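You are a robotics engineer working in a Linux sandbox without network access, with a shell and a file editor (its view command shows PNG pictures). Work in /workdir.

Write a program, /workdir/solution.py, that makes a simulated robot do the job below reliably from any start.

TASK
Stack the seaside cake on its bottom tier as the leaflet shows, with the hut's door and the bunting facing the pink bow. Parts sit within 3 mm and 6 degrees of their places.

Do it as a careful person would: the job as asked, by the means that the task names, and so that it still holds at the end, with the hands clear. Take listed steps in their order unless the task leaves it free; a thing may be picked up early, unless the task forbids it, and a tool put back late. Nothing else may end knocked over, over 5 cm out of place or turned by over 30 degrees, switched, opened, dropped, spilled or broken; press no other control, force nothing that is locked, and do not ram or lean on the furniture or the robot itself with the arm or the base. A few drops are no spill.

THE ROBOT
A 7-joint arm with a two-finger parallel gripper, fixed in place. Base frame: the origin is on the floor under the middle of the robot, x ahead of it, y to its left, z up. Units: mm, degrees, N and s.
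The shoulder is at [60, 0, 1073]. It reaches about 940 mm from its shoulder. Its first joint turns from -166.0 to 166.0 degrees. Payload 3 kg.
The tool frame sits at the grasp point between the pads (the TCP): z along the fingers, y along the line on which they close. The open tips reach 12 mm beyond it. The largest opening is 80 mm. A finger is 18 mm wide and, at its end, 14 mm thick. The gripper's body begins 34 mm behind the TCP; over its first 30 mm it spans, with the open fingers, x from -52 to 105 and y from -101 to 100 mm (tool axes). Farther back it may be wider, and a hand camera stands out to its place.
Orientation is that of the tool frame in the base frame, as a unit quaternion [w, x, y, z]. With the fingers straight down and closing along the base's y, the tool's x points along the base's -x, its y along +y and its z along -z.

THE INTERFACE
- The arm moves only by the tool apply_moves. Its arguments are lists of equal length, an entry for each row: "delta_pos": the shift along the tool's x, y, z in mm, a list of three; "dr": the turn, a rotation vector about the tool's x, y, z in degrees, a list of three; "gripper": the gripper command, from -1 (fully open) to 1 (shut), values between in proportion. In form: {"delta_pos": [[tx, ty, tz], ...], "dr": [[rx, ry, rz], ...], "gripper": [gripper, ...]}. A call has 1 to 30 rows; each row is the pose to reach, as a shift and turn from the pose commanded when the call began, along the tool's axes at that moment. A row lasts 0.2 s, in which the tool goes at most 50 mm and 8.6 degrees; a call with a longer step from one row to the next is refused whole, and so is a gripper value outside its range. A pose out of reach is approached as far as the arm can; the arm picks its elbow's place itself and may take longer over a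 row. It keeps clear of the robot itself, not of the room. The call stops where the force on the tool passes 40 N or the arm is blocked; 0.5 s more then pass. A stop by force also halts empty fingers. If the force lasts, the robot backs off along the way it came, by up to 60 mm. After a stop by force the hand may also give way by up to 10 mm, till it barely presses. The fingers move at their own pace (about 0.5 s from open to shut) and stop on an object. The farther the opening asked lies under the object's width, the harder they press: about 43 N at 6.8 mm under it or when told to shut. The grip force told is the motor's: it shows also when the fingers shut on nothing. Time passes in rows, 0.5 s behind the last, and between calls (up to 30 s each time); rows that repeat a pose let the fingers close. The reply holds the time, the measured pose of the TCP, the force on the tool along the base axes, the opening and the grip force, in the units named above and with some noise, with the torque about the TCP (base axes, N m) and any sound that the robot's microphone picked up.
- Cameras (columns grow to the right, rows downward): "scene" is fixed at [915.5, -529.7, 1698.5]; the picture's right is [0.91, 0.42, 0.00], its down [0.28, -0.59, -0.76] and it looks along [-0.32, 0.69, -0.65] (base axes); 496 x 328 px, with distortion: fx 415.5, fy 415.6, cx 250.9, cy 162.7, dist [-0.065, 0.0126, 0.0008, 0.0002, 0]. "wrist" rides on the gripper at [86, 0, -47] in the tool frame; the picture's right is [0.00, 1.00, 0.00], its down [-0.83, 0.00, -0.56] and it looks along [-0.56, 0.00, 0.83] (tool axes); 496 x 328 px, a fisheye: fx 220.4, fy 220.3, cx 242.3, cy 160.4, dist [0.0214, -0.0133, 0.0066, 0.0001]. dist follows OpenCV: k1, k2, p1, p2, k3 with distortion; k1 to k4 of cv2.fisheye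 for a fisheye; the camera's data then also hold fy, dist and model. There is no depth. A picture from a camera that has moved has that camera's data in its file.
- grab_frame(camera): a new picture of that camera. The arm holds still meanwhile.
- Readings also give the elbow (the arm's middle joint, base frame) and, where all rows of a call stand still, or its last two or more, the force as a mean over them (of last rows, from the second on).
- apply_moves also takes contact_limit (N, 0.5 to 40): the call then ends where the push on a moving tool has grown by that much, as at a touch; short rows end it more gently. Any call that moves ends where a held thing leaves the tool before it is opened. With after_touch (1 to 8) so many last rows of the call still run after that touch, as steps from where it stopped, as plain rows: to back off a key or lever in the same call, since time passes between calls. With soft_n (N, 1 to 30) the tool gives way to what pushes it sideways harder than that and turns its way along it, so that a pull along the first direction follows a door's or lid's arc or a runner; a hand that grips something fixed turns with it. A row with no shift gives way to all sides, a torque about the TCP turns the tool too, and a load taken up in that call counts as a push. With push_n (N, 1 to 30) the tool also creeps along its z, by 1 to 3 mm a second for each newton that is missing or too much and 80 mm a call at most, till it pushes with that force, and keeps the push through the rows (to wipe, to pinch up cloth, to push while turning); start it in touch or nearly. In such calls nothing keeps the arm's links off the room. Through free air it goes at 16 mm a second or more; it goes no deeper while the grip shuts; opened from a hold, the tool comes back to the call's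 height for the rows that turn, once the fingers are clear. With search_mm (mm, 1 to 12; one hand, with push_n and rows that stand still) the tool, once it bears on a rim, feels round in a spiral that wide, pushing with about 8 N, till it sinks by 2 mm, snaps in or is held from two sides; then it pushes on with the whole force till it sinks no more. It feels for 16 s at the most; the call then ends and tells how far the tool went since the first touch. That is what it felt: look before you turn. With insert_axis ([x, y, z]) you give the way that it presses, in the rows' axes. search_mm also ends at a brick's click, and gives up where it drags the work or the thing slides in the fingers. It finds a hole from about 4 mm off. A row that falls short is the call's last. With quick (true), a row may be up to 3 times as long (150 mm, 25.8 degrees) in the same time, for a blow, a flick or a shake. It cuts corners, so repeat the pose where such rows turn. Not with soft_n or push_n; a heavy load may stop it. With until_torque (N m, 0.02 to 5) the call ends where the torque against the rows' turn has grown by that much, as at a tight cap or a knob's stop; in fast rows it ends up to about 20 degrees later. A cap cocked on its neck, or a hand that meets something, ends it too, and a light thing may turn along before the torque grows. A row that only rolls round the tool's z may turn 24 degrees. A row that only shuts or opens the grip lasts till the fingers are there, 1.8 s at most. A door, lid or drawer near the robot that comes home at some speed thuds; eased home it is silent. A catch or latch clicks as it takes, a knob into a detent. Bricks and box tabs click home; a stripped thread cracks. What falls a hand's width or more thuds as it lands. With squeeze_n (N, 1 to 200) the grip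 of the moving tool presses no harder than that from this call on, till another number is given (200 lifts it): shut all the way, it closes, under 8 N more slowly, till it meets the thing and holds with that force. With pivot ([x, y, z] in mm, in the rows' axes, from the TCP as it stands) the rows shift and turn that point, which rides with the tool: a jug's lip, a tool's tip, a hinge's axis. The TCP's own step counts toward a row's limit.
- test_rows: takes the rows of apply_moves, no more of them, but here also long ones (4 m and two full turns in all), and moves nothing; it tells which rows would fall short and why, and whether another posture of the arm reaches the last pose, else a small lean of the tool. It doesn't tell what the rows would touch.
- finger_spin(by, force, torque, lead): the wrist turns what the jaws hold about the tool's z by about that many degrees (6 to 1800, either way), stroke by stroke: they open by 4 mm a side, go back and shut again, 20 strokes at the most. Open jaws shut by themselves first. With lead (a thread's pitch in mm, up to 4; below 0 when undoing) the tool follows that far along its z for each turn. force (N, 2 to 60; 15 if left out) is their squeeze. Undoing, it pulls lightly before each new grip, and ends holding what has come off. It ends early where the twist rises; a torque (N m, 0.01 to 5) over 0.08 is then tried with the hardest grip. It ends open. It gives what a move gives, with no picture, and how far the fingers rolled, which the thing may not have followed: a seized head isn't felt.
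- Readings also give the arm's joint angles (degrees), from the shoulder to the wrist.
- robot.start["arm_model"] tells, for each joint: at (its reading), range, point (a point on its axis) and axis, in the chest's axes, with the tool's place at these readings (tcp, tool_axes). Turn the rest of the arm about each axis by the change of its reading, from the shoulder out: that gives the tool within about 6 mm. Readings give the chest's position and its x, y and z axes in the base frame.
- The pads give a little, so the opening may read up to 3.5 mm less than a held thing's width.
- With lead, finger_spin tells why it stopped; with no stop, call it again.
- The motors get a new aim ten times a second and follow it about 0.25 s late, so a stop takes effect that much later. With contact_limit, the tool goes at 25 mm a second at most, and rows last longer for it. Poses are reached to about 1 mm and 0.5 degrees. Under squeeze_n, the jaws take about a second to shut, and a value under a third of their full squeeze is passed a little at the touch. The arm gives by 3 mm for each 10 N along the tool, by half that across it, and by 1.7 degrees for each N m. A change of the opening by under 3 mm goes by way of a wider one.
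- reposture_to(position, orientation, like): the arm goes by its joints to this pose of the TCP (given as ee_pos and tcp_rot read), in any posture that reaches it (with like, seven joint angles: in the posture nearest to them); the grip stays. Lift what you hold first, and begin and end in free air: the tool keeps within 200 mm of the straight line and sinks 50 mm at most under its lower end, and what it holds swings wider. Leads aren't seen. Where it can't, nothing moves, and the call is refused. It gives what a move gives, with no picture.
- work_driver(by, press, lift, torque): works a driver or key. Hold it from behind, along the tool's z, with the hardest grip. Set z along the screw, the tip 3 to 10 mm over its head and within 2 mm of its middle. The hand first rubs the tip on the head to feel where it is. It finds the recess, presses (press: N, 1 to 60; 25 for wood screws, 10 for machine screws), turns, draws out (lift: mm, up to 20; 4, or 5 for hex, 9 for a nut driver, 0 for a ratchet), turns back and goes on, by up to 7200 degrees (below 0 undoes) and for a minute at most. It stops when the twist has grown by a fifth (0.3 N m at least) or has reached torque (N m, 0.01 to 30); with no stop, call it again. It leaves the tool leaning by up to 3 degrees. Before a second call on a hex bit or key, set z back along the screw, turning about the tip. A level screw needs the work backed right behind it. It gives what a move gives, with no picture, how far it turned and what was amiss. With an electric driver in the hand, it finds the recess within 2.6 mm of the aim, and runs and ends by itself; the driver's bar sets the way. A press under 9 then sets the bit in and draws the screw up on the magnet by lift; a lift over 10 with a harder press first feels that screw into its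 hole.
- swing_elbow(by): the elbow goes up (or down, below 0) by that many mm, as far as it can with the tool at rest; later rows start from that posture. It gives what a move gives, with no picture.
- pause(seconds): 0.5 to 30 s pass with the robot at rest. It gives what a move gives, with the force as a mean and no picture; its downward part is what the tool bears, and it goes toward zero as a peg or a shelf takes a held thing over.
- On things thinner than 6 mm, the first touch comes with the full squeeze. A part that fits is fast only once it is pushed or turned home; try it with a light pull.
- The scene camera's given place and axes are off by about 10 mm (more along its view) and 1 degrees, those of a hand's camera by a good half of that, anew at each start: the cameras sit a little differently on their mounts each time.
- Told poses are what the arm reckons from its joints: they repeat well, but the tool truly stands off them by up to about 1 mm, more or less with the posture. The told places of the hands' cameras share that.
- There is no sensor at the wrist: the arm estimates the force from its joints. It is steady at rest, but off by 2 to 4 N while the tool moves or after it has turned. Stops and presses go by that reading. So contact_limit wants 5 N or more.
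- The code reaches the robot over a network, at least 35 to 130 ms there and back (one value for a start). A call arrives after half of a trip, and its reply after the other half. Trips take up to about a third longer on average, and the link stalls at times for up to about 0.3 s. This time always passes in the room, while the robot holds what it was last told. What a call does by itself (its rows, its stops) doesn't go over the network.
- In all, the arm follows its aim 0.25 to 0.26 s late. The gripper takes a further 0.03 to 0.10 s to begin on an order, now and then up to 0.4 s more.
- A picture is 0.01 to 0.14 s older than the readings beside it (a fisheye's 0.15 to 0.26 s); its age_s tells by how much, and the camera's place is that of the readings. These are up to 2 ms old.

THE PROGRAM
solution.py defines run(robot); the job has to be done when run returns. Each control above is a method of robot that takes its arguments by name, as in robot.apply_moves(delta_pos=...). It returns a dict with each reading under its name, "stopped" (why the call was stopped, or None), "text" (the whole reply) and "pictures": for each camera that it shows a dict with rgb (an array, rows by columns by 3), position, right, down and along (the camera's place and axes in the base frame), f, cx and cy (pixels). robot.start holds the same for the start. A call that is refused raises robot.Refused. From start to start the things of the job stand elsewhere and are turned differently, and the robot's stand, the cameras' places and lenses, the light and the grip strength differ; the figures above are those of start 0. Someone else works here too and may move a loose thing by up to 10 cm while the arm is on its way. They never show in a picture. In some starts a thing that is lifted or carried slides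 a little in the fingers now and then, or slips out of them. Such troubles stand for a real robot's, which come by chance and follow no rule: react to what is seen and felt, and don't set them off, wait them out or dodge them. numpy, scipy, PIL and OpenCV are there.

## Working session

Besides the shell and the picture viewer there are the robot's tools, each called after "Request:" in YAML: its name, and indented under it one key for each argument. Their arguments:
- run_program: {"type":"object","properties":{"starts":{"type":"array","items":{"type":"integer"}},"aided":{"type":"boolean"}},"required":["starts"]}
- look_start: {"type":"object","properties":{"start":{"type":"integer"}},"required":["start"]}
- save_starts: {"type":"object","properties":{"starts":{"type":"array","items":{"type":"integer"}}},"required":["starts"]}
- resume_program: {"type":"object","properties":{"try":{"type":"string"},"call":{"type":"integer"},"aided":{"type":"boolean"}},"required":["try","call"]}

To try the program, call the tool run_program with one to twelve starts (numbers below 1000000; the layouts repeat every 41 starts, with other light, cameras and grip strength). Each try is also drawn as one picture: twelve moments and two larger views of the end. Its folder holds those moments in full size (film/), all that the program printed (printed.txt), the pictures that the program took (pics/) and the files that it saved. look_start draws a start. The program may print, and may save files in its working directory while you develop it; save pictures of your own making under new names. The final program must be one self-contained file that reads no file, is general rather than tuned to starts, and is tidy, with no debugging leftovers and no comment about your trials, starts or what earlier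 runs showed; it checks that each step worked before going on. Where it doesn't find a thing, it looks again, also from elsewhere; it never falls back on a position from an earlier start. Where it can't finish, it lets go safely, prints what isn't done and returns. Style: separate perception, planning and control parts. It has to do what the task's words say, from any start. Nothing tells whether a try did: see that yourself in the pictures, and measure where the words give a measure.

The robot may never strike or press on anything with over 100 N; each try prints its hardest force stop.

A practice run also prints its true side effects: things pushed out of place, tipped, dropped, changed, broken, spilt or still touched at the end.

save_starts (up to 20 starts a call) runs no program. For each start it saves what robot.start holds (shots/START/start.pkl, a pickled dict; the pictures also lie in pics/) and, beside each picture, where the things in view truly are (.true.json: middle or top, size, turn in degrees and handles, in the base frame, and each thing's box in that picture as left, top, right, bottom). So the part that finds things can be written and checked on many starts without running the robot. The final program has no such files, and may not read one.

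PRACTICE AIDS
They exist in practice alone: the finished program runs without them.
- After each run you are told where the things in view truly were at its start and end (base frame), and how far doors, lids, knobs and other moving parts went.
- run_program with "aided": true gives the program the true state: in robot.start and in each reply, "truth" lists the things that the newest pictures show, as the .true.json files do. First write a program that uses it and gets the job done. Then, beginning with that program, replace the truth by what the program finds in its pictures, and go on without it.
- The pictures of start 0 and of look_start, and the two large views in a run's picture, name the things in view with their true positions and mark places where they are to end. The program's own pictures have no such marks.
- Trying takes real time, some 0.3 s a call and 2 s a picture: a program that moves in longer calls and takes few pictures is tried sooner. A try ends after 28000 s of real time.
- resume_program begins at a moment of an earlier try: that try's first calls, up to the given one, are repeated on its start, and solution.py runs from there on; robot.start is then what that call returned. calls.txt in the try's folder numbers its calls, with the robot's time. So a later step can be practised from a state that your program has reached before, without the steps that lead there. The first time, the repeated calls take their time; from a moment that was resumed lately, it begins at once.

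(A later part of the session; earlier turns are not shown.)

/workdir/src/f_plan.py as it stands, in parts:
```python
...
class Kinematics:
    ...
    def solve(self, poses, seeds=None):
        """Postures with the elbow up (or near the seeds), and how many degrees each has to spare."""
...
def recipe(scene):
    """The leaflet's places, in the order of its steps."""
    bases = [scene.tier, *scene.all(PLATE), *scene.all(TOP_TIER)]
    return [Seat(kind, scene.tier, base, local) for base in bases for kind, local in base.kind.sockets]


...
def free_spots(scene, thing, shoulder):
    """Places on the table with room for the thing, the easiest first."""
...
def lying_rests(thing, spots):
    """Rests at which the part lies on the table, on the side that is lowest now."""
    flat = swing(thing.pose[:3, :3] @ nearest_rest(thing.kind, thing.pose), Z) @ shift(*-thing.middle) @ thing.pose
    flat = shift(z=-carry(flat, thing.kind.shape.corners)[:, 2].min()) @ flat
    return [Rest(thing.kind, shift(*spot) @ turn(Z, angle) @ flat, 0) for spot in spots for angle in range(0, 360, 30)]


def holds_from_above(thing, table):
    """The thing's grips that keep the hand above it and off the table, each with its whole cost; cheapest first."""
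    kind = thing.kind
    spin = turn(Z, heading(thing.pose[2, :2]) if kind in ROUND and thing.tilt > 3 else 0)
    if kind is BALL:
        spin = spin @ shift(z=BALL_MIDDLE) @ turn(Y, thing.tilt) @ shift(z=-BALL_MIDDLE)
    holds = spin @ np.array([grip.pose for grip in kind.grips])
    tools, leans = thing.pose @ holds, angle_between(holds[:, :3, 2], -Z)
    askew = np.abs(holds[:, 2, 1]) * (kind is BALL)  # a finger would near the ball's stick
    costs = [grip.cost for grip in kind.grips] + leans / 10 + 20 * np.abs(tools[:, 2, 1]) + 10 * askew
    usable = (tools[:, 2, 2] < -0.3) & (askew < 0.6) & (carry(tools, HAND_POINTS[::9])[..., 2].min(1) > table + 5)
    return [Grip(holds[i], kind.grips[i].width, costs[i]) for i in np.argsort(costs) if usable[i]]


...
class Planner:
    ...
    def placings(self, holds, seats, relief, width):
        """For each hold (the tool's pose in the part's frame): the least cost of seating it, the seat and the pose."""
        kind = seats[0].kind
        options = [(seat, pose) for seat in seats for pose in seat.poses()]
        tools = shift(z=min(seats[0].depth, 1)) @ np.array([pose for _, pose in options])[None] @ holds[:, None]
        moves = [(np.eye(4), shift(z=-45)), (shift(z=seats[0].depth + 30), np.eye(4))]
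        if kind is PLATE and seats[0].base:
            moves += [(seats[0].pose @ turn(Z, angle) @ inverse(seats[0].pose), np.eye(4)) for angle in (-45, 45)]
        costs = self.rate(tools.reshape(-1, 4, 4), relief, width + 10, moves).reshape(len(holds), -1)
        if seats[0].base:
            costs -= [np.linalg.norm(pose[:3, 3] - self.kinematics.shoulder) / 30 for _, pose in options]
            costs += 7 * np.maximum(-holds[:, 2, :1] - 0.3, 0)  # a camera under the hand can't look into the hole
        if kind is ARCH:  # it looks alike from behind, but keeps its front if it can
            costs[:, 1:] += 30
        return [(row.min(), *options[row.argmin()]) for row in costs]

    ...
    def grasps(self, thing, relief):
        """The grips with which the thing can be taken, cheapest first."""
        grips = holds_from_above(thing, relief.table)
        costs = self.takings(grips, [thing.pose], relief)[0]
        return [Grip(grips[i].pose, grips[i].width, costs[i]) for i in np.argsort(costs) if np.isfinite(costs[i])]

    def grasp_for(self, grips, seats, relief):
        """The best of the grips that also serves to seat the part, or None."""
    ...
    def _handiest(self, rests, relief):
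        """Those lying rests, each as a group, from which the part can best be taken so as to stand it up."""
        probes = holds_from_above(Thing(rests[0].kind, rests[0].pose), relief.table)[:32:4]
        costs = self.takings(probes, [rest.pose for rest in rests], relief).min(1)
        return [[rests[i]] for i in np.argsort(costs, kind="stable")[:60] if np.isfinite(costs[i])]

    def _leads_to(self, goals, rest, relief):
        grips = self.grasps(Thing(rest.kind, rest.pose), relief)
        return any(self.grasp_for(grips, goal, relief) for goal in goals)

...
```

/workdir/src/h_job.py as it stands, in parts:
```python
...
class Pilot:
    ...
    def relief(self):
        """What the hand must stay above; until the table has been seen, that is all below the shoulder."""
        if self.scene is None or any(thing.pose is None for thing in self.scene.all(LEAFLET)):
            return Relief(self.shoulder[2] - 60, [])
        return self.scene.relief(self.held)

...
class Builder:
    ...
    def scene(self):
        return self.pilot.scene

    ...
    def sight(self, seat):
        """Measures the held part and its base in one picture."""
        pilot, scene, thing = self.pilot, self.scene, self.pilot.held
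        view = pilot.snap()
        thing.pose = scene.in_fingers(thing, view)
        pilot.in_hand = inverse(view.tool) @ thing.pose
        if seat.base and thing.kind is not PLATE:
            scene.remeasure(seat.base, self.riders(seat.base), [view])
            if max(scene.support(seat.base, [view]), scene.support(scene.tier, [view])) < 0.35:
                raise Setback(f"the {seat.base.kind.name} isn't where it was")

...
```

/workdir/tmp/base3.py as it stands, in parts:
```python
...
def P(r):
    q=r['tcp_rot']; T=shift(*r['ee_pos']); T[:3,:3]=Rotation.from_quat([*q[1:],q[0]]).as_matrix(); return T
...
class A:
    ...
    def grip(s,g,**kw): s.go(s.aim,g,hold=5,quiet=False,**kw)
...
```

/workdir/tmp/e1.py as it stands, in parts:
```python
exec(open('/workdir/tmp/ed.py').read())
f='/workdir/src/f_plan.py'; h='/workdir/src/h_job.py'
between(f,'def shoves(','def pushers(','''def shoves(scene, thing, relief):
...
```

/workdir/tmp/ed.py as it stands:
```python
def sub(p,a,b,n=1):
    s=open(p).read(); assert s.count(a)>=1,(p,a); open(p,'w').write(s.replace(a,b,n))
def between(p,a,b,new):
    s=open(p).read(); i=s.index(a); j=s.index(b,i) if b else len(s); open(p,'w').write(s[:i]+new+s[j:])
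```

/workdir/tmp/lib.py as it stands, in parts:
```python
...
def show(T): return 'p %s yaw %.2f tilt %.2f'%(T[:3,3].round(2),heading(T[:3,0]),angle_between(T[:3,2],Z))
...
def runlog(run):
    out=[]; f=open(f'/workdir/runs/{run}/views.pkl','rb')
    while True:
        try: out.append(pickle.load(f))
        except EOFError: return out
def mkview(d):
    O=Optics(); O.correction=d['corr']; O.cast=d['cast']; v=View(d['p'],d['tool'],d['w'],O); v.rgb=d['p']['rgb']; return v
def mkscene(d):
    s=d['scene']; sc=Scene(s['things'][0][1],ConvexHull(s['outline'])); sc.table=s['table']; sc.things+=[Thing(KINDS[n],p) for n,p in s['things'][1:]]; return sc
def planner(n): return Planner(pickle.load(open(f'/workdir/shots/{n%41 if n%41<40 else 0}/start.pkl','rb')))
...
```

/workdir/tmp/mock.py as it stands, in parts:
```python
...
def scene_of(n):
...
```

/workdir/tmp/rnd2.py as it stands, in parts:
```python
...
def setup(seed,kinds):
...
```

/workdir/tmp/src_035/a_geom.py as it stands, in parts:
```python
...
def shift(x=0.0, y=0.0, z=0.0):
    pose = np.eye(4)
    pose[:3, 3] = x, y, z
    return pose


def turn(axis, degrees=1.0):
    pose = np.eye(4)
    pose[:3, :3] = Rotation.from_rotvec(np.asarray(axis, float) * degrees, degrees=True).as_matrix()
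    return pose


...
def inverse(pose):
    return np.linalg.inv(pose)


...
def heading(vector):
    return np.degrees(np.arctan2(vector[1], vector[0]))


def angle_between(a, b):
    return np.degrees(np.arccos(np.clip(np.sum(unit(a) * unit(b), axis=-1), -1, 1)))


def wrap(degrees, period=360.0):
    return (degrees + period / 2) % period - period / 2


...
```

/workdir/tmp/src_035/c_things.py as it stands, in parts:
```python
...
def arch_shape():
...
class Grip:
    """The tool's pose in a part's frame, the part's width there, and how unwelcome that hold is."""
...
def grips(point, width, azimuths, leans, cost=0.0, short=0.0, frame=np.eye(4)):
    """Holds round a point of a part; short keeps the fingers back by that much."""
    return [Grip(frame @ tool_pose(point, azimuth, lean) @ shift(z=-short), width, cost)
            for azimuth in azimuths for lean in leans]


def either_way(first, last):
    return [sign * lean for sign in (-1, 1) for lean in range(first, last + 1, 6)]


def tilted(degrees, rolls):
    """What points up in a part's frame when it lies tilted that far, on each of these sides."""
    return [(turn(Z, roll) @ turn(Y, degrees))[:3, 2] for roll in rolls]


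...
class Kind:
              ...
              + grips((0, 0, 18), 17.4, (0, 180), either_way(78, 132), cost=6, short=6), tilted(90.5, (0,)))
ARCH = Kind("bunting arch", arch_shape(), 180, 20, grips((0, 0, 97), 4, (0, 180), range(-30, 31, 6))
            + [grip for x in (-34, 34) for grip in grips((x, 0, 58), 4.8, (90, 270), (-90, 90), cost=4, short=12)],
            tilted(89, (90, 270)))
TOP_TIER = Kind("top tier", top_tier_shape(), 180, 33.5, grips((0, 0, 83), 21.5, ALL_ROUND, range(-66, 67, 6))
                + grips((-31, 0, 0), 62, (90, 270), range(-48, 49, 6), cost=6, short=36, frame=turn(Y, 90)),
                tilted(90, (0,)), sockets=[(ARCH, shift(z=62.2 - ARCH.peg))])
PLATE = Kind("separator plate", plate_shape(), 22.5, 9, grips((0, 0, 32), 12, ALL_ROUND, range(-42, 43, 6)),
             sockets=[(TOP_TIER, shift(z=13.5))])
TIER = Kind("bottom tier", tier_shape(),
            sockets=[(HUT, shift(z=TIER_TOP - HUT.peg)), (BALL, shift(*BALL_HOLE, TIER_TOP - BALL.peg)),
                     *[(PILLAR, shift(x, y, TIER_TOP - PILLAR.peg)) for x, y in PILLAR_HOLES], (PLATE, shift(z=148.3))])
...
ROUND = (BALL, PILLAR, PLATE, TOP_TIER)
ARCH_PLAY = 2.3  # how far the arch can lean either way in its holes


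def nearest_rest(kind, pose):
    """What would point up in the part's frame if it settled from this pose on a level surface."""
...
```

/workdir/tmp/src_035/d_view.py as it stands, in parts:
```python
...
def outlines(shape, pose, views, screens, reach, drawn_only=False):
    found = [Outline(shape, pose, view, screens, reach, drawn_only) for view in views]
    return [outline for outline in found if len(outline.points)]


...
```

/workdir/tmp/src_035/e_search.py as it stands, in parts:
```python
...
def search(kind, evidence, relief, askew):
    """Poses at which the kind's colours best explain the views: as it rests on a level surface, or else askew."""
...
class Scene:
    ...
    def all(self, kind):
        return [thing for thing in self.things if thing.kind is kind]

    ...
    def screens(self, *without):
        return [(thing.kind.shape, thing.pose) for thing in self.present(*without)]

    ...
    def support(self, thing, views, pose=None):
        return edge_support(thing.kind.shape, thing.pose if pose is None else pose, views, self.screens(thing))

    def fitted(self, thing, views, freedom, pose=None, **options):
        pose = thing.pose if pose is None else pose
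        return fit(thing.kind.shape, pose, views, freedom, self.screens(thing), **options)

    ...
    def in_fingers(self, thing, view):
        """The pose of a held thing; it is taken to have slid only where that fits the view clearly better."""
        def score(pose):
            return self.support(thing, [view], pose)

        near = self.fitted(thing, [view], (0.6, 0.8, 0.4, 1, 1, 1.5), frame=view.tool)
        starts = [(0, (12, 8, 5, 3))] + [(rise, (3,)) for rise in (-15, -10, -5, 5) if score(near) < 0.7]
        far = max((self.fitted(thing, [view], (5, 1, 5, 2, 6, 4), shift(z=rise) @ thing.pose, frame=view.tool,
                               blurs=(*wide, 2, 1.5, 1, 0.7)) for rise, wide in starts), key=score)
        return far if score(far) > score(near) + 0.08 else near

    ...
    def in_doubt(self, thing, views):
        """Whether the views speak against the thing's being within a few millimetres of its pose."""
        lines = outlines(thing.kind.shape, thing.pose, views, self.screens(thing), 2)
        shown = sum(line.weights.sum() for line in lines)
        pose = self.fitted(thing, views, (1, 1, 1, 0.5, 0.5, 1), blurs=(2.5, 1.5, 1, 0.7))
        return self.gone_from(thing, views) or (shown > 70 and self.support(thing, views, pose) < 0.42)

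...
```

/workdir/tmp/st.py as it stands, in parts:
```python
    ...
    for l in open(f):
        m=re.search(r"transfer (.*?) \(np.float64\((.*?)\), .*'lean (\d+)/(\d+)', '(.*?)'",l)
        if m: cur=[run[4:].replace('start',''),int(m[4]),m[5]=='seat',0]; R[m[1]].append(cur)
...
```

View /workdir/tmp/s.png

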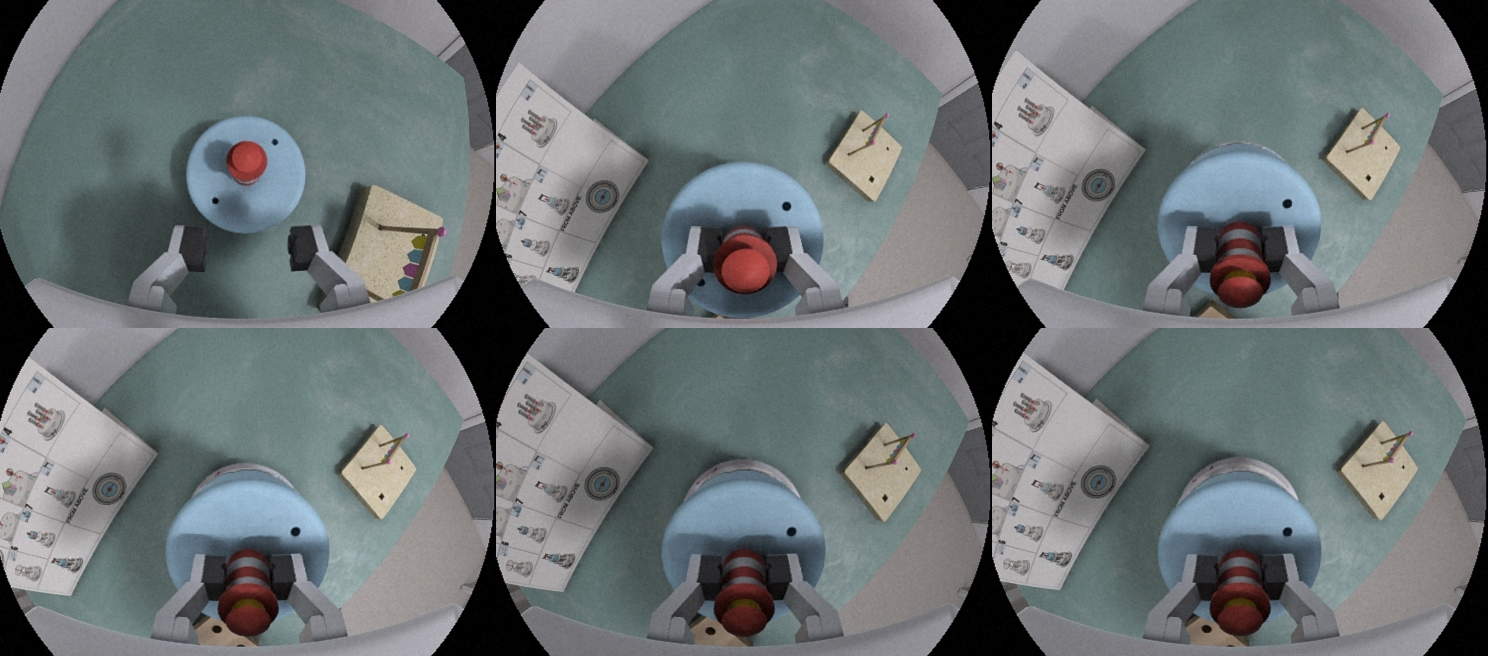

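```bash
cd /workdir; cat > tmp/moved.py <<'E'
import glob,re,numpy as np,os
seen=set()
for d in sorted(glob.glob('runs/0*')):
    f=d+'/trace.txt'
    if not os.path.exists(f) or d[5:8]=='023': continue
    L=open(f).read().splitlines(); st=d.split('start')[1]; last={}; picked=set()
    for l in L:
        m=re.search(r'picked (.*) v ',l)
        if m: picked.add(m.group(1))
        m=re.search(r'locate (.*?) \[.*True p\[([^\]]*)\] y\S+ t(\S+)',l)
        if m and m.group(1) not in picked and 'pillar' not in m.group(1):
            k=m.group(1); p=np.array(m.group(2).split(),float); t=float(m.group(3))
            if ((k in last and np.linalg.norm(p-last[k])>12) or (k not in last and t>30)) and (st,k) not in seen:
                seen.add((st,k)); print(d[5:],k,'t=%s'%l.split()[0],'moved %.0f'%np.linalg.norm(p-last[k]) if k in last else 'first sight','tilt',t)
            last[k]=p
E
python3 tmp/moved.py; ls tmp/*.py | tr '\n' ' '; cat src/d_view.py | sed -n 85,184p
```

```text
019_start25 beach hut t=16.1 first sight tilt 81.8
019_start7 beach ball t=12.2 first sight tilt 102.5
021_start66 beach hut t=12.6 first sight tilt 81.3
021_start80 beach hut t=14.7 first sight tilt 89.3
022_start89 beach ball t=11.6 first sight tilt 100.2
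022_start96 beach ball t=13.1 first sight tilt 107.4
024_start143 beach ball t=13.5 first sight tilt 60.4
024_start143 beach hut t=100.7 moved 129 tilt 86.3
024_start144 beach ball t=14.5 first sight tilt 79.0
024_start151 beach ball t=187.7 moved 61 tilt 71.5
024_start153 beach hut t=13.4 first sight tilt 88.6
024_start153 beach ball t=13.4 first sight tilt 64.0
024_start160 beach ball t=146.3 moved 16 tilt 0.0
030_start210 beach ball t=136.3 moved 124 tilt 104.9
030_start273 separator plate t=399.3 moved 80 tilt 0.0
033_start167 beach hut t=105.2 moved 16 tilt 0.0
033_start230 beach hut t=49.6 first sight tilt 81.7
034_start301 beach ball t=15.7 first sight tilt 105.3
034_start303 beach hut t=13.5 first sight tilt 33.2
034_start304 beach ball t=137.4 moved 32 tilt 70.4
034_start305 beach hut t=85.4 moved 118 tilt 80.1
034_start308 beach ball t=12.5 first sight tilt 73.4
035_start312 beach hut t=13.0 first sight tilt 81.3
035_start314 separator plate t=469.5 moved 65 tilt 0.1
035_start317 beach hut t=12.5 first sight tilt 88.9
035_start317 beach ball t=12.5 first sight tilt 67.8
035_start318 beach ball t=169.0 moved 35 tilt 69.8
tmp/base3.py tmp/cal0.py tmp/cam.py tmp/dbg.py tmp/dev.py tmp/drop.py tmp/e1.py tmp/ed.py tmp/ex2.py tmp/ex3.py tmp/exp_hand.py tmp/explore_base.py tmp/hand.py tmp/judge.py tmp/kin.py tmp/leaf.py tmp/lib.py tmp/meas.py tmp/mkarch.py tmp/mock.py tmp/models.py tmp/mos.py tmp/moved.py tmp/probe.py tmp/rnd.py tmp/rnd2.py tmp/rnd3.py tmp/sheet.py tmp/slips.py tmp/st.py tmp/t1.py tmp/t10.py tmp/t2.py tmp/t3.py tmp/t4.py tmp/t5.py tmp/t6.py tmp/t7.py tmp/t8.py tmp/t9.py tmp/t_ik.py tmp/tab.py tmp/v1.py tmp/v10.py tmp/v11.py tmp/v12.py tmp/v13.py tmp/v14.py tmp/v15.py tmp/v16.py tmp/v17.py tmp/v18.py tmp/v19.py tmp/v2.py tmp/v20.py tmp/v3.py tmp/v4.py tmp/v5.py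 tmp/v6.py tmp/v7.py tmp/v8.py tmp/v9.py tmp/why.py tmp/x10.py tmp/x4.py tmp/x5.py tmp/x6.py tmp/x7.py tmp/x8.py tmp/x9.py tmp/x_base.py tmp/z.py         """How far the rays go till they meet the fingers or the (shape, pose) screens, and the colours they meet."""
        depths, colours = np.full(len(rays), np.inf), np.full(len(rays), -1)
        fingers = [(FINGER, self.tool @ turn(Z, side) @ shift(y=self.opening / 2)) for side in (0, 180)]
        for shape, pose in [*fingers, *screens]:
            eye, local = (self.eye - pose[:3, 3]) @ pose[:3, :3], rays @ pose[:3, :3]
            for solid in shape.solids:
                hits = solid.hits(eye, local)
                colours[hits < depths] = solid.colour
                depths = np.minimum(depths, hits)
        return depths, colours

    def sees(self, points, screens):
        """Which points are in the picture and not hidden."""
        depths, _ = self.cast_rays(unit(points - self.eye), screens)
        in_picture = self.usable[self.index(self.project(points))] > 0
        return in_picture & (depths > np.linalg.norm(points - self.eye, axis=1) - 0.5)


class Outline:
    """The edges that a shape should show in a view, and the picture's edges across each of them."""

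    def __init__(self, shape, pose, view, screens, reach, drawn_only=False):
        self.view = view
        rays = unit(shape.edge_points - carry(inverse(pose), view.eye[None]))
        first, second = np.sum(rays * shape.first, axis=1), np.sum(rays * shape.second, axis=1)
        shown = (first * second < 0) | (shape.sharp & (np.minimum(first, second) < -0.1))
        shown = np.flatnonzero(shown & shape.drawn if drawn_only else shown)
        shown = shown[view.sees(carry(pose, shape.edge_points[shown]), [(shape, pose), *screens])]
        tangents = np.where(shape.sharp[:, None], shape.tangents, unit(np.cross(shape.first + shape.second, rays)))
        self.points = shape.edge_points[shown]
        self.pixels = view.project(carry(pose, self.points))
        along = view.project(carry(pose, self.points + 0.1 * tangents[shown])) - self.pixels
        self.weights = shape.edge_weights[shown] * np.minimum(np.linalg.norm(along, axis=1) * 10 * shape.step / 3, 1)
        self.normals = unit(along) @ np.array([[0, 1], [-1, 0]])
        facing = shape.first * np.abs(second)[:, None] + shape.second * np.abs(first)[:, None]
        outside = view.project(carry(pose, self.points + 0.1 * facing[shown])) - self.pixels
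        self.outwards = np.sign(np.sum(outside * self.normals, axis=1)) * (first * second < 0)[shown]
        if len(shown):
            self._find_edges(unit(along), reach)

    def _find_edges(self, along, reach):
        steps = np.arange(-reach - 2, reach + 2.1, 0.5)
        line = self.pixels[:, None] + steps[:, None] * self.normals[:, None]
        profile = sum(cv2.remap(self.view.tones, (line + side * along[:, None]).astype(np.float32), None,
                                cv2.INTER_LINEAR, borderMode=cv2.BORDER_REPLICATE) for side in (-1, 0, 1)) / 3
        slope = (profile[:, 3:-1] - profile[:, 1:-3] + profile[:, 4:] - profile[:, :-4]) / 3
        size = np.linalg.norm(slope, axis=2)
        before, here, after = size[:, :-2], size[:, 1:-1], size[:, 2:]
        peak = (here > before) & (here >= after)
        self.offsets = steps[3:-3] + 0.25 * (before - after) / np.minimum(before - 2 * here + after, -1e-6) * peak
        floor = 2.5 + 0.025 * profile[:, 3:-3, 0]
        self.strengths = peak * here ** 3 / (here ** 3 + floor ** 3)

    def misses(self, pose):
        """How far across its edge each point has moved at another pose, in pixels."""
        return np.sum((self.view.project(carry(pose, self.points)) - self.pixels) * self.normals, axis=1)

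    def match(self, misses, blur):
        """How well each point sits on an edge, and where that edge is."""
        votes = self.strengths * np.exp(-0.5 * ((self.offsets - misses[:, None]) / blur) ** 2)
        total = votes.sum(1)
        return total, (votes * self.offsets).sum(1) / (total + 1e-9)


def outlines(shape, pose, views, screens, reach, drawn_only=False):
    found = [Outline(shape, pose, view, screens, reach, drawn_only) for view in views]
    return [outline for outline in found if len(outline.points)]


def edge_support(shape, pose, views, screens=(), drawn_only=False):
    """The share of the shape's visible edges that the pictures show in the right place."""
    found = outlines(shape, pose, views, screens, 2, drawn_only)
    hits = sum(line.weights @ np.minimum(line.match(np.zeros(len(line.points)), 0.8)[0], 1) for line in found)
    return hits / (sum(line.weights.sum() for line in found) + 3)


def fit(shape, pose, views, freedom, screens=(), frame=None, blurs=(4, 2.5, 1.5, 1, 0.7)):
    """Moves a shape until its edges lie on those of the pictures.

    freedom: how far it may plausibly be from the given pose, along and about the axes of the frame
    (by default the base's axes at the shape's middle). blurs: the search's width in pixels, stage by stage.
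    """
    frame = shift(*carry(pose, shape.centre[None])[0]) if frame is None else frame
    local, state = inverse(frame) @ pose, np.zeros(7)
    stiffness = np.diag(1 / np.square([*freedom, 0.3]))  # the last unknown: how much the blur swells the outline
    for blur in blurs:
        found = outlines(shape, frame @ nudge(state[:6]) @ local, views, screens, int(2.5 * blur + 1.5))
        for _ in range(3):
            probes = [frame @ nudge(state[:6] + 0.01 * step) @ local for step in np.vstack([np.zeros(6), np.eye(6)])]
            normal, gradient = stiffness.copy(), -stiffness @ state
            for line in found:
                misses, *moved = [line.misses(probe) for probe in probes]
                slopes = np.vstack([(np.array(moved) - misses) / 0.01, line.outwards])
                misses = misses + state[6] * line.outwards
                total, targets = line.match(misses, blur)
                weights = line.weights * total / (total + 0.25) / max(1.0, blur / 2) ** 2
                normal += (slopes * weights) @ slopes.T
                gradient += (slopes * weights) @ (targets - misses)
            state = state + np.linalg.solve(normal, gradient)
    return frame @ nudge(state[:6]) @ local
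```

```bash
cd /workdir; cat > tmp/e2.py <<'E'
exec(open('/workdir/tmp/ed.py').read())
e='/workdir/src/e_search.py'; h='/workdir/src/h_job.py'
between(e,'        starts = [(0, (12, 8, 5, 3))]','        return far if','''        starts = [(thing.pose, (12, 8, 5, 3))]
        if score(near) < 0.7:
            starts += [(shift(z=rise) @ thing.pose, (3,)) for rise in (-15, -10, -5, 5)]
        if score(near) < 0.55:
            starts += [(view.tool @ turn(Y, angle) @ inverse(view.tool) @ thing.pose, (8, 5, 3))
                       for angle in (-30, -20, -10, 10, 20, 30)]
        far = max((self.fitted(thing, [view], (5, 1, 5, 2, 6, 4), pose, frame=view.tool, blurs=(*wide, 2, 1.5, 1, 0.7))
                   for pose, wide in starts), key=score)
''')
sub(e,'''    def fitted(self, thing, views, freedom''','''    def shown(self, thing, views):
        """How much of the thing's edges the views ought to show."""
        return sum(line.weights.sum() for line in outlines(thing.kind.shape, thing.pose, views, self.screens(thing), 2))

    def fitted(self, thing, views, freedom''')
sub(e,'''        lines = outlines(thing.kind.shape, thing.pose, views, self.screens(thing), 2)
        shown = sum(line.weights.sum() for line in lines)
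''','')
sub(e,'(shown > 70 and self.support(thing, views, pose) < 0.42)','(self.shown(thing, views) > 70 and self.support(thing, views, pose) < 0.42)')
E
python3 tmp/e2.py; cat > tmp/v21.py <<'E'
import sys; AA=sys.argv[1:]; sys.argv=sys.argv[:1]
exec(open('/workdir/tmp/lib.py').read())
for run in sorted(glob.glob('/workdir/runs/'+AA[0])):
    run=run.split('/')[-1]; L=runlog(run); prev=None
    for i,d in enumerate(L):
        if d['held'] is None or d['scene'] is None: continue
        sc=mkscene(d); th=sc.things[d['held']]; v=mkview(d); p0=th.pose
        near=sc.fitted(th,[v],(0.6,0.8,0.4,1,1,1.5),frame=v.tool); s=sc.support(th,[v],near)
        base={TOP_TIER:PLATE,ARCH:TOP_TIER}.get(th.kind,TIER); b=sc.all(base)[0]
        if s<0.55:
            p=sc.in_fingers(th,v); tr=[t for t in d['truth'] if t['name']==th.kind.name]; th.pose=p
            t=min(tr,key=lambda t:np.linalg.norm(th.middle-t['centre'])) if tr else None
            print(run[4:],i,th.kind.name[-6:],'near %.2f new %.2f'%(s,sc.support(th,[v])),'far' if np.abs(p-near).max()>1e-6 else '','tilt %.0f'%th.tilt,t and (t['tilt'],(th.middle-t['centre']).round(1)))
        if th.kind is not PLATE and b.pose is not None:
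            ss=[sc.support(x,[v]) for x in (b,sc.tier)]
            if max(ss)<0.45: print('   base',run[4:],i,th.kind.name,np.round(ss,2),[round(sc.shown(x,[v])) for x in (b,sc.tier)])
E
export OMP_NUM_THREADS=1; (python3 tmp/v21.py '034*' > tmp/ra.txt 2>&1 &); python3 tmp/v21.py '035*' > tmp/rb.txt 2>&1; sleep 20; cat tmp/ra.txt tmp/rb.txt | cut -c1-130
```

```text
start301 12 ch hut near 0.11 new 0.91 far tilt 9 (9, array([-1.2, -1.5,  0.5]))
start301 42 pillar near 0.31 new 0.63 far tilt 1 (1, array([-1.1, -0.8,  0.5]))
start301 75 g arch near 0.46 new 0.60 far tilt 8 (4, array([ 1.9,  0.1, -2. ]))
start301 76 g arch near 0.52 new 0.52  tilt 3 (2, array([ 1.2, -0. ,  1.5]))
start301 77 g arch near 0.50 new 0.65 far tilt 4 (4, array([-0.3, -0.7,  0.1]))
start301 86 g arch near 0.53 new 0.53  tilt 2 (4, array([ 3.1, -0. ,  5.4]))
start301 87 g arch near 0.52 new 0.63 far tilt 3 (4, array([ 1.5, -0.4,  2.7]))
start301 92 g arch near 0.45 new 0.67 far tilt 3 (3, array([-0.9, -0.5, -0.5]))
start301 141 g arch near 0.45 new 0.45  tilt 1 (1, array([ 4.1, -0.6,  0.8]))
start301 142 g arch near 0.43 new 0.54 far tilt 9 (2, array([6.6, 0.1, 1.6]))
start301 179 g arch near 0.46 new 0.56 far tilt 5 (2, array([ 1.6, -0.7, -4.6]))
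start301 181 g arch near 0.44 new 0.56 far tilt 2 (2, array([ 0.5, -0.3,  3.7]))
start301 182 g arch near 0.48 new 0.58 far tilt 5 (2, array([ 1.2,  0.2, -3.8]))
start301 184 g arch near 0.52 new 0.52  tilt 3 (2, array([ 3.1, -0.7,  1.9]))
start301 185 g arch near 0.39 new 0.56 far tilt 6 (2, array([ 2. , -0.4, -2.7]))
start301 212 g arch near 0.51 new 0.63 far tilt 2 (2, array([ 0.2, -0.6, -0.2]))
start301 213 g arch near 0.54 new 0.64 far tilt 3 (4, array([ 0.2, -0.4, -0. ]))
start301 214 g arch near 0.55 new 0.55  tilt 2 (1, array([ 1.5, -0. ,  1. ]))
start312 51  plate near 0.55 new 0.55  tilt 0 (0, array([0.4, 0.5, 2.4]))
   base start315 59 top tier [0. 0.] [0, 0]
start315 60 p tier near 0.36 new 0.84 far tilt 49 (49, array([ 0.2, -0.4,  0.7]))
start315 61 p tier near 0.41 new 0.83 far tilt 36 (37, array([0.6, 0.1, 0.2]))
start315 62 p tier near 0.41 new 0.86 far tilt 20 (20, array([ 0.9, -0.8,  1.2]))
   base start315 62 top tier [0. 0.] [0, 0]
start315 63 p tier near 0.42 new 0.84 far tilt 43 (43, array([ 0.1, -0.4,  0.4]))
start315 64 p tier near 0.42 new 0.81 far tilt 30 (30, array([ 0.2, -0.3,  0.4]))
start315 65 p tier near 0.44 new 0.78 far tilt 14 (14, array([ 1. , -0.1,  0.8]))
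start315 66 p tier near 0.43 new 0.85 far tilt 13 (13, array([ 0.9, -1. ,  1. ]))
start315 67 p tier near 0.45 new 0.87 far tilt 12 (12, array([ 0.9, -0.4,  0.9]))
start315 68 p tier near 0.45 new 0.86 far tilt 9 (9, array([ 0.1, -0.4,  1.1]))
start315 69 p tier near 0.48 new 0.86 far tilt 8 (8, array([ 0.2, -0.2,  0.4]))
   base start318 27 beach ball [0. 0.] [0, 0]
   base start318 28 beach ball [0. 0.] [0, 0]
start318 68 p tier near 0.41 new 0.76 far tilt 11 (11, array([ 1.6, -0.9, -0. ]))
   base start318 68 top tier [0. 0.] [0, 0]
   base start318 69 top tier [0. 0.] [0, 0]
```

```bash
cd /workdir; cat > tmp/e3.py <<'E'
exec(open('/workdir/tmp/ed.py').read())
h='/workdir/src/h_job.py'
sub(h,'''            if max(scene.support(seat.base, [view]), scene.support(scene.tier, [view])) < 0.35:
''','''            bases = [base for base in (seat.base, scene.tier) if scene.shown(base, [view]) > 40]
            if bases and all(scene.support(base, [view]) < 0.35 for base in bases):
''')
E
python3 tmp/e3.py; grep -A22 "transfer top tier" runs/035_start318/trace.txt | sed 's/np.float64//' | cut -c1-165; cat tmp/drop.py; grep -h "transfer top tier" runs/03[45]*/trace.txt | sed 's/.*lean/lean/' | cut -c1-12 | sort | uniq -c
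```

```text
 612.6 transfer top tier ((6.9), 21.5, 'lean 48/48', 'p[199.2 602.  740.3] y0.0 t0.0') 2.8s
 636.3 picked top tier v 67 w 22.0
 652.4 sight 68 hand [-2.1 -0.4 -1.2  0.2 11.  -0.1] 0.76 w 22.0 ERR [ 1.6 -0.9 -0. ] y0 t11
 655.1 sight 69 hand [ 0.1 -0.   0.2  0.1 -0.  -0.1] 0.76 w 22.0 ERR [ 1.2 -0.5  0.4] y0 t0
 659.1 press 8 8 True went 3.4 side [0.1 0.3] [0.0, -0.8, 0.7]
 662.9 place False True
 673.9 locate top tier [70, 71] True p[199.1 602.3 740.2] y29.8 t0.0 0.75 ERR [ 1.  -0.7  0.2] y-0 t0 6.4s
 673.9 transfer top tier ((0.0), 21.5, 'lean 0/0', 'seat') 2.7s
 695.0 picked top tier v 72 w 22.0
 701.8 sight 73 hand [ 0.2 -0.1  0.1  0.  -0.   0.4] 0.75 base [ 0.1 -0.4 -0.   0. ] 0.64 w 22.0 ERR [ 0.3 -0.9  0.2] y-0 t0
 704.4 sight 74 hand [0.  0.  0.2 0.  0.2 0.1] 0.77 base [-0.2  0.  -0.  -0.1] 0.62 w 22.0 ERR [ 0.5 -0.9  0.2] y-0 t0
 711.7 press 41.5 12 False went 38.0 side [-0.2  0.2] [-0.1, 0.0, 4.9]
 716.4 released top tier v 75 [-0.3 -0.5 -0.1  0.  -0.   0.3] 0.73 ERR [ 1.1 -1.1  1. ] y-1 t0
 729.4 locate bunting arch [76, 77] True p[802.4 114.5 744.2] y-45.2 t2.3 0.73 ERR [ 0.7 -0.9 -0.2] y-0 t2 1.0s
 729.4 transfer bunting arch ((0.8), 4, 'lean 2/0', 'seat') 1.4s
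 745.5 picked bunting arch v 78 w 4.2
 754.7 sight 79 hand [ 1.  -0.2  0.7  0.2 -0.1  0.1] 0.68 base [-0.2  0.5 -0.   0.1] 0.66 w 4.2 ERR [ 0.3 -1.6  0.3] y-1 t0
 757.6 sight 80 hand [-0.   0.3  0.1 -0.   0.3 -0.1] 0.72 base [ 0.   0.5 -0.   0.2] 0.68 w 4.2 ERR [ 0.1 -1.7  0.8] y-0 t0
 765.2 press 28 8 True went 24.0 side [0.7 0.1] [0.5, 0.7, 0.1]
 770.7 released bunting arch v 81 [ 0.4 -0.5 -0.   1.9  0.  -0.4] 0.71 ERR [ 1.2 -1.4  0.7] y-1 t2
# ---- practice only: lets parts fall in mid-carry
RNG = np.random.default_rng(int(time.time())); DROPPED = set(); DROP = [False]
KINDS_TO_DROP = PARTS
_travel = Pilot.travel
def _tr(self, target):
    DROP[0] = bool(self.held and self.held.kind in KINDS_TO_DROP and self.held not in DROPPED)
    if DROP[0]: DROPPED.add(self.held)
    return _travel(self, target)
Pilot.travel = _tr
_fol = Arm.follow
def _fo(self, poses, **k):
    if not DROP[0]: return _fol(self, poses, **k)
    DROP[0] = False; n = int(RNG.integers(1, len(poses) + 1))
    if n > 6: _fol(self, poses[:n - 4]); poses = poses[n - 4:]; n = 4
    chunk = (list(poses) + [poses[-1]] * 3)[:n + 2]
    rows = np.array([difference(self.aim, p) for p in chunk]); g = 1 - 2 * min(80, self.opening + 14) / 80
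    self.reading = self.robot.apply_moves(delta_pos=rows[:, :3].tolist(), dr=rows[:, 3:].tolist(), gripper=[1.0] * (n - 1) + [g] * 3)
    self.aim = self.pose; say('DROP', B[0].pilot.held.kind.name, self.pose[:3, 3].round(), self.reading.get('heard')); self.set_jaws(0)
    return False
Arm.follow = _fo
_fm = Pilot.find_missing
def _fm2(self, views=(), needed=PARTS):
    try: return _fm(self, views, needed)
    except Setback:
        say('TRUTH', [(t['name'], t['centre'], t['yaw'], t['tilt']) for t in self.arm.truth if t['name'] in [x.kind.name for x in self.scene.things if x.pose is None]]); raise
Pilot.find_missing = _fm2
def run(robot):
    b = Builder(robot); b.PATIENCE = 2; b.ROUNDS = 70
    while True:
        un = b.build(); say('UNDONE', un); seats = b.open_seats()
        if not seats or un == ['whole cake']: break
        k = seats[0].kind; cands = [t for t in b.loose() if t.kind is k and t in DROPPED] or [t for t in b.loose() if t.kind is k]
        if k in (PLATE, TOP_TIER, ARCH): break
        lost = [t for t in cands if t.pose is None] or cands
        b.seats.remove(seats[0]); t = lost[0]
        if t.pose is None: b.scene.things.remove(t)
        else: t.kind = Kind('junk ' + k.name, k.shape)
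     12 lean 0/0', '
      2 lean 12/12',
      4 lean 18/18',
     33 lean 24/24',
      2 lean 36/36',
      2 lean 48/48',
      2 lean 6/6', '
```

```bash
cd /workdir; cat > tmp/e4.py <<'E'
exec(open('/workdir/tmp/ed.py').read())
c='/workdir/src/c_things.py'; f='/workdir/src/f_plan.py'; h='/workdir/src/h_job.py'
between(c,'ARCH = Kind(','TOP_TIER = Kind(','''ARCH = Kind("bunting arch", arch_shape(), 180, 20, grips((0, 0, 97), 4, (0, 180), range(-30, 31, 6)),
            tilted(89, (90, 270)))
''')
sub(c,'''ARCH_PLAY = 2.3  # how far the arch can lean either way in its holes
''','''ARCH_PLAY = 2.3  # how far the arch can lean either way in its holes
FALLEN_ARCH_GRIPS = (tip_grips(0, 76, 72.8, 0) + tip_grips(0, 45, 72.8, 3) + tip_grips(0, 20, 72.8, 6)
                     + [grip for x in (-34, 34) for z in (20, 50) for grip in tip_grips(x, z, 4.8, 12)])
''')
sub(c,'''def tilted(''','''def tip_grips(x, z, width, cost):
    """Holds on a flat part that reach its middle plane with just the lowest corner of the fingertips."""
    return [grip for lean in either_way(42, 138) for grip in
            grips((x, 0, z), width, (90, 270), (lean,), cost, short=12 + 9 / abs(np.tan(np.radians(lean))))]


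def tilted(''')
sub(f,'''    holds = spin @ np.array([grip.pose for grip in kind.grips])''','''    offered = FALLEN_ARCH_GRIPS if kind is ARCH and thing.tilt > 45 else kind.grips
    holds = spin @ np.array([grip.pose for grip in offered])''')
sub(f,'costs = [grip.cost for grip in kind.grips] + leans','costs = [grip.cost for grip in offered] + leans')
sub(f,'Grip(holds[i], kind.grips[i].width, costs[i])','Grip(holds[i], offered[i].width, costs[i])')
sub(f,'tools = shift(z=min(seats[0].depth, 1)) @ np','tools = shift(z=1 if seats[0].depth else 3) @ np')
E
python3 tmp/e4.py; export OMP_NUM_THREADS=1; (timeout 560 python3 tmp/rnd3.py "range(5000,5030)" "bunting arch" a > tmp/ra.txt 2>&1 &) ; timeout 560 python3 tmp/rnd3.py "range(5030,5060)" "bunting arch" b > tmp/rb.txt 2>&1; sleep 30; cat tmp/ra.txt tmp/rb.txt
```

```text
5002 L28 bunting arch stuck  2s
5005 L32 bunting arch stuck  4s
5011 L3 bunting arch stuck  1s
5017 L2 bunting arch stuck  27s
5020 L20 bunting arch stuck  4s
5024 L1 bunting arch stuck  39s
5028 L28 bunting arch stuck  2s
5029 L20 bunting arch stuck  5s
[(('bunting arch', 'ok'), 20), (('bunting arch', 'stuck'), 8)]
5038 L7 bunting arch stuck  4s
5042 L12 bunting arch stuck  34s
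5045 L2 bunting arch stuck  33s
5052 L33 bunting arch stuck  42s
[(('bunting arch', 'ok'), 26), (('bunting arch', 'stuck'), 4)]
```

```bash
cd /workdir; python3 -c "
import cv2,numpy as np
cv2.imwrite('tmp/s.png',np.vstack([cv2.imread('tmp/s_a.png'),cv2.imread('tmp/s_b.png')]))"
```

```text
(no output)
```

View /workdir/tmp/s.png

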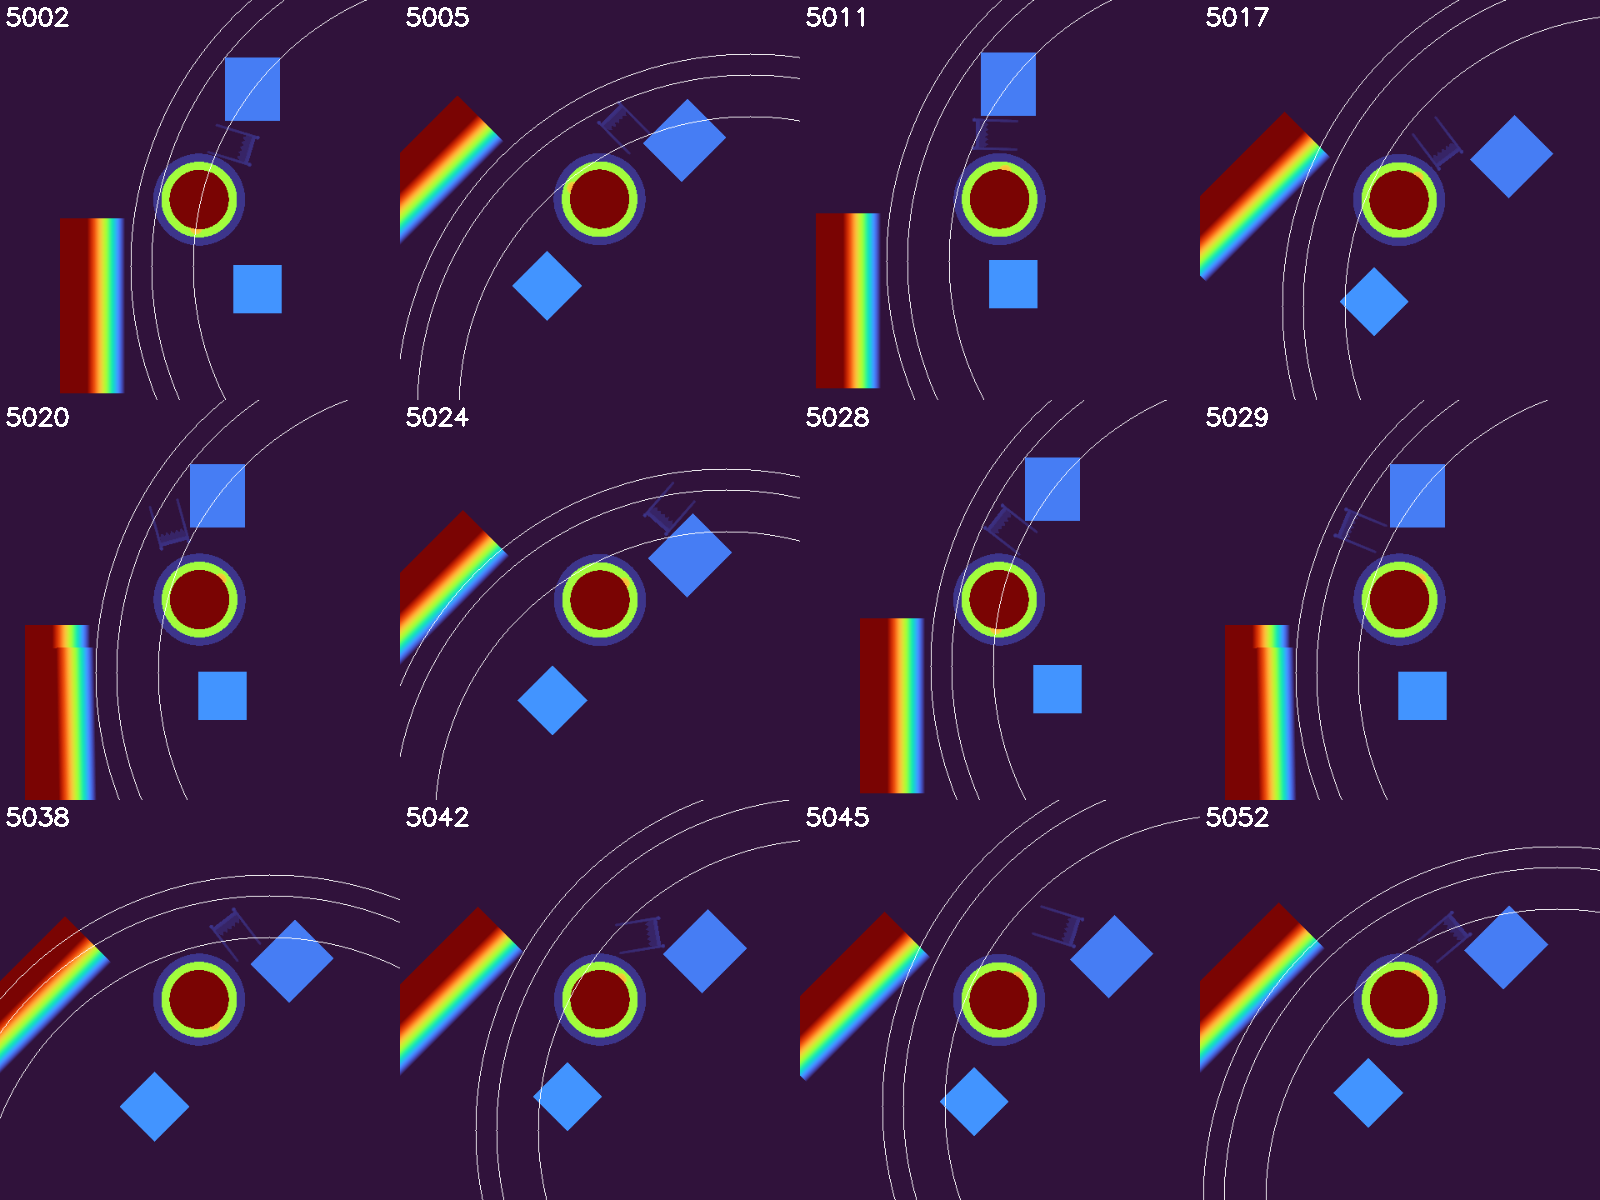

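```bash
cd /workdir; cat > tmp/v22.py <<'E'
import sys; sys.argv=sys.argv[:1]
exec(open('/workdir/tmp/rnd2.py').read().split("if __name__")[0])
for seed in (5017,5024,5042,5045,5052):
    n,sc,th,seats,loose=setup(seed,['bunting arch']); P=planner(n); rel=sc.relief(th); gs=P.grasps(th,rel)
    spots=free_spots(sc,th,P.kinematics.shoulder); ly=P._handiest(lying_rests(th,spots),rel)
    allg=[g for g in FALLEN_ARCH_GRIPS if g.width>70 and g.cost==0]
    r=P.placings(np.array([g.pose for g in allg]),seats,rel,72.8)
    print(seed,len(gs),[(g.width,round(angle_between(g.pose[:3,2],-Z))) for g in gs[:6]],len(ly),'placeable',sum(P.grasp_for(gs,l,rel) is not None for l in ly[::4]),'leads',sum(P._leads_to([seats],l[0],rel) for l in ly[::10]),
      'seatable',sorted({round(angle_between(g.pose[:3,2],-Z)*np.sign(g.pose[2,0]+1e-9)) for g,x in zip(allg,r) if np.isfinite(x[0])}))
E
OMP_NUM_THREADS=1 python3 tmp/v22.py
```

```text
5017 25 [(72.8, 114), (72.8, 114), (4.8, 90), (4.8, 90), (4.8, 84), (4.8, 84)] 60 placeable 15 leads 0 seatable []
5024 6 [(4.8, 72), (4.8, 72), (4.8, 84), (4.8, 84), (4.8, 78), (4.8, 78)] 60 placeable 15 leads 0 seatable []
5042 38 [(72.8, 66), (72.8, 48), (72.8, 72), (72.8, 72), (72.8, 54), (72.8, 78)] 60 placeable 15 leads 0 seatable []
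5045 44 [(72.8, 90), (72.8, 96), (72.8, 84), (72.8, 102), (72.8, 78), (72.8, 108)] 60 placeable 15 leads 0 seatable []
5052 25 [(72.8, 66), (72.8, 66), (72.8, 72), (72.8, 72), (72.8, 48), (72.8, 54)] 60 placeable 15 leads 0 seatable []
```

```bash
cd /workdir; cat > tmp/v23.py <<'E'
import sys; sys.argv=sys.argv[:1]
exec(open('/workdir/tmp/rnd2.py').read().split("if __name__")[0])
bad=0
for n in range(40):
    sc=scene_of(n); seats=recipe(sc); used=[]
    for s in seats[:-1]:
        t=[t for t in sc.all(s.kind) if t not in used][0]; used.append(t); t.pose=s.pose
    P=planner(n); th=sc.all(ARCH)[0]; rel=sc.relief(th); seat=seats[-1]
    allg=[g for g in FALLEN_ARCH_GRIPS if g.width>70 and g.cost==0 and (angle_between(g.pose[:3,2],-Z)<49 if g.pose[2,0]<0 else 65<angle_between(g.pose[:3,2],-Z)<73)]
    r=P.placings(np.array([g.pose for g in allg]),[seat],rel,72.8)
    ok=sorted({round(angle_between(g.pose[:3,2],-Z)*np.sign(g.pose[2,0]+1e-9)) for g,x in zip(allg,r) if np.isfinite(x[0])})
    rad=(seat.pose[:3,3]-P.kinematics.shoulder)[:2]
    if not ok:
        g=[g for g in allg if abs(angle_between(g.pose[:3,2],-Z)-42)<1]; j,sp=P.kinematics.solve(np.array([seat.pose@x.pose for x in g]))
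        print(n,'reach %.0f'%np.linalg.norm(rad),'front %.0f'%wrap(heading(seat.pose[:3,1])-heading(rad),180),j.round().astype(int).tolist(),sp.round()); bad+=1
print(bad,P.kinematics.low,P.kinematics.high)
E
OMP_NUM_THREADS=1 python3 tmp/v23.py
```

```text
1 reach 615 front 5 [[36, 3, 0, 135, 49, -1, -48], [31, 63, 0, 34, -4, 135, -186]] [-13. -90.]
2 reach 624 front -15 [[61, 4, 0, 131, -63, 8, 70], [62, 65, 0, 34, 11, 137, -164]] [ -4. -90.]
3 reach 597 front 3 [[82, 0, 0, 140, 43, -3, -41], [76, 49, 0, 48, -2, 124, -183]] [-15.   6.]
11 reach 643 front 16 [[30, 7, 0, 128, 61, 9, -69], [32, 86, 0, 34, -22, 162, -209]] [ -3. -90.]
12 reach 634 front -15 [[56, 5, 0, 129, -61, 8, 69], [56, 72, 0, 34, 13, 145, -161]] [ -4. -90.]
13 reach 662 front 11 [[76, 10, 0, 125, 52, 5, -56], [83, 145, 0, 34, -132, 177, 40]] [ -7. -90.]
25 reach 686 front 14 [[80, 13, 0, 120, 52, 9, -60], [85, 122, 0, 34, -86, 181, 91]] [ -3. -90.]
28 reach 703 front 7 [[84, 133, 0, 34, -125, 185, 53], [80, 15, 0, 119, 36, 4, -39]] [-90.  -8.]
31 reach 698 front -6 [[20, 134, 0, 34, 124, 185, -52], [24, 15, 0, 121, -35, 3, 37]] [-90.  -9.]
33 reach 612 front 17 [[42, 2, 0, 133, 65, 9, -74], [42, 54, 0, 39, -11, 127, -196]] [-3. -3.]
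34 reach 659 front 6 [[88, 151, 0, 34, -161, 169, 18], [87, 9, 0, 128, 41, 1, -42]] [-90. -11.]
39 reach 578 front 11 [[49, -3, 0, 139, 66, 3, -69], [45, 41, 0, 62, -7, 118, -190]] [-9.  9.]
12 [-154.  -89. -154.   42. -110.   12. -199.] [154.  89. 154. 164. 110. 169. 109.]
```

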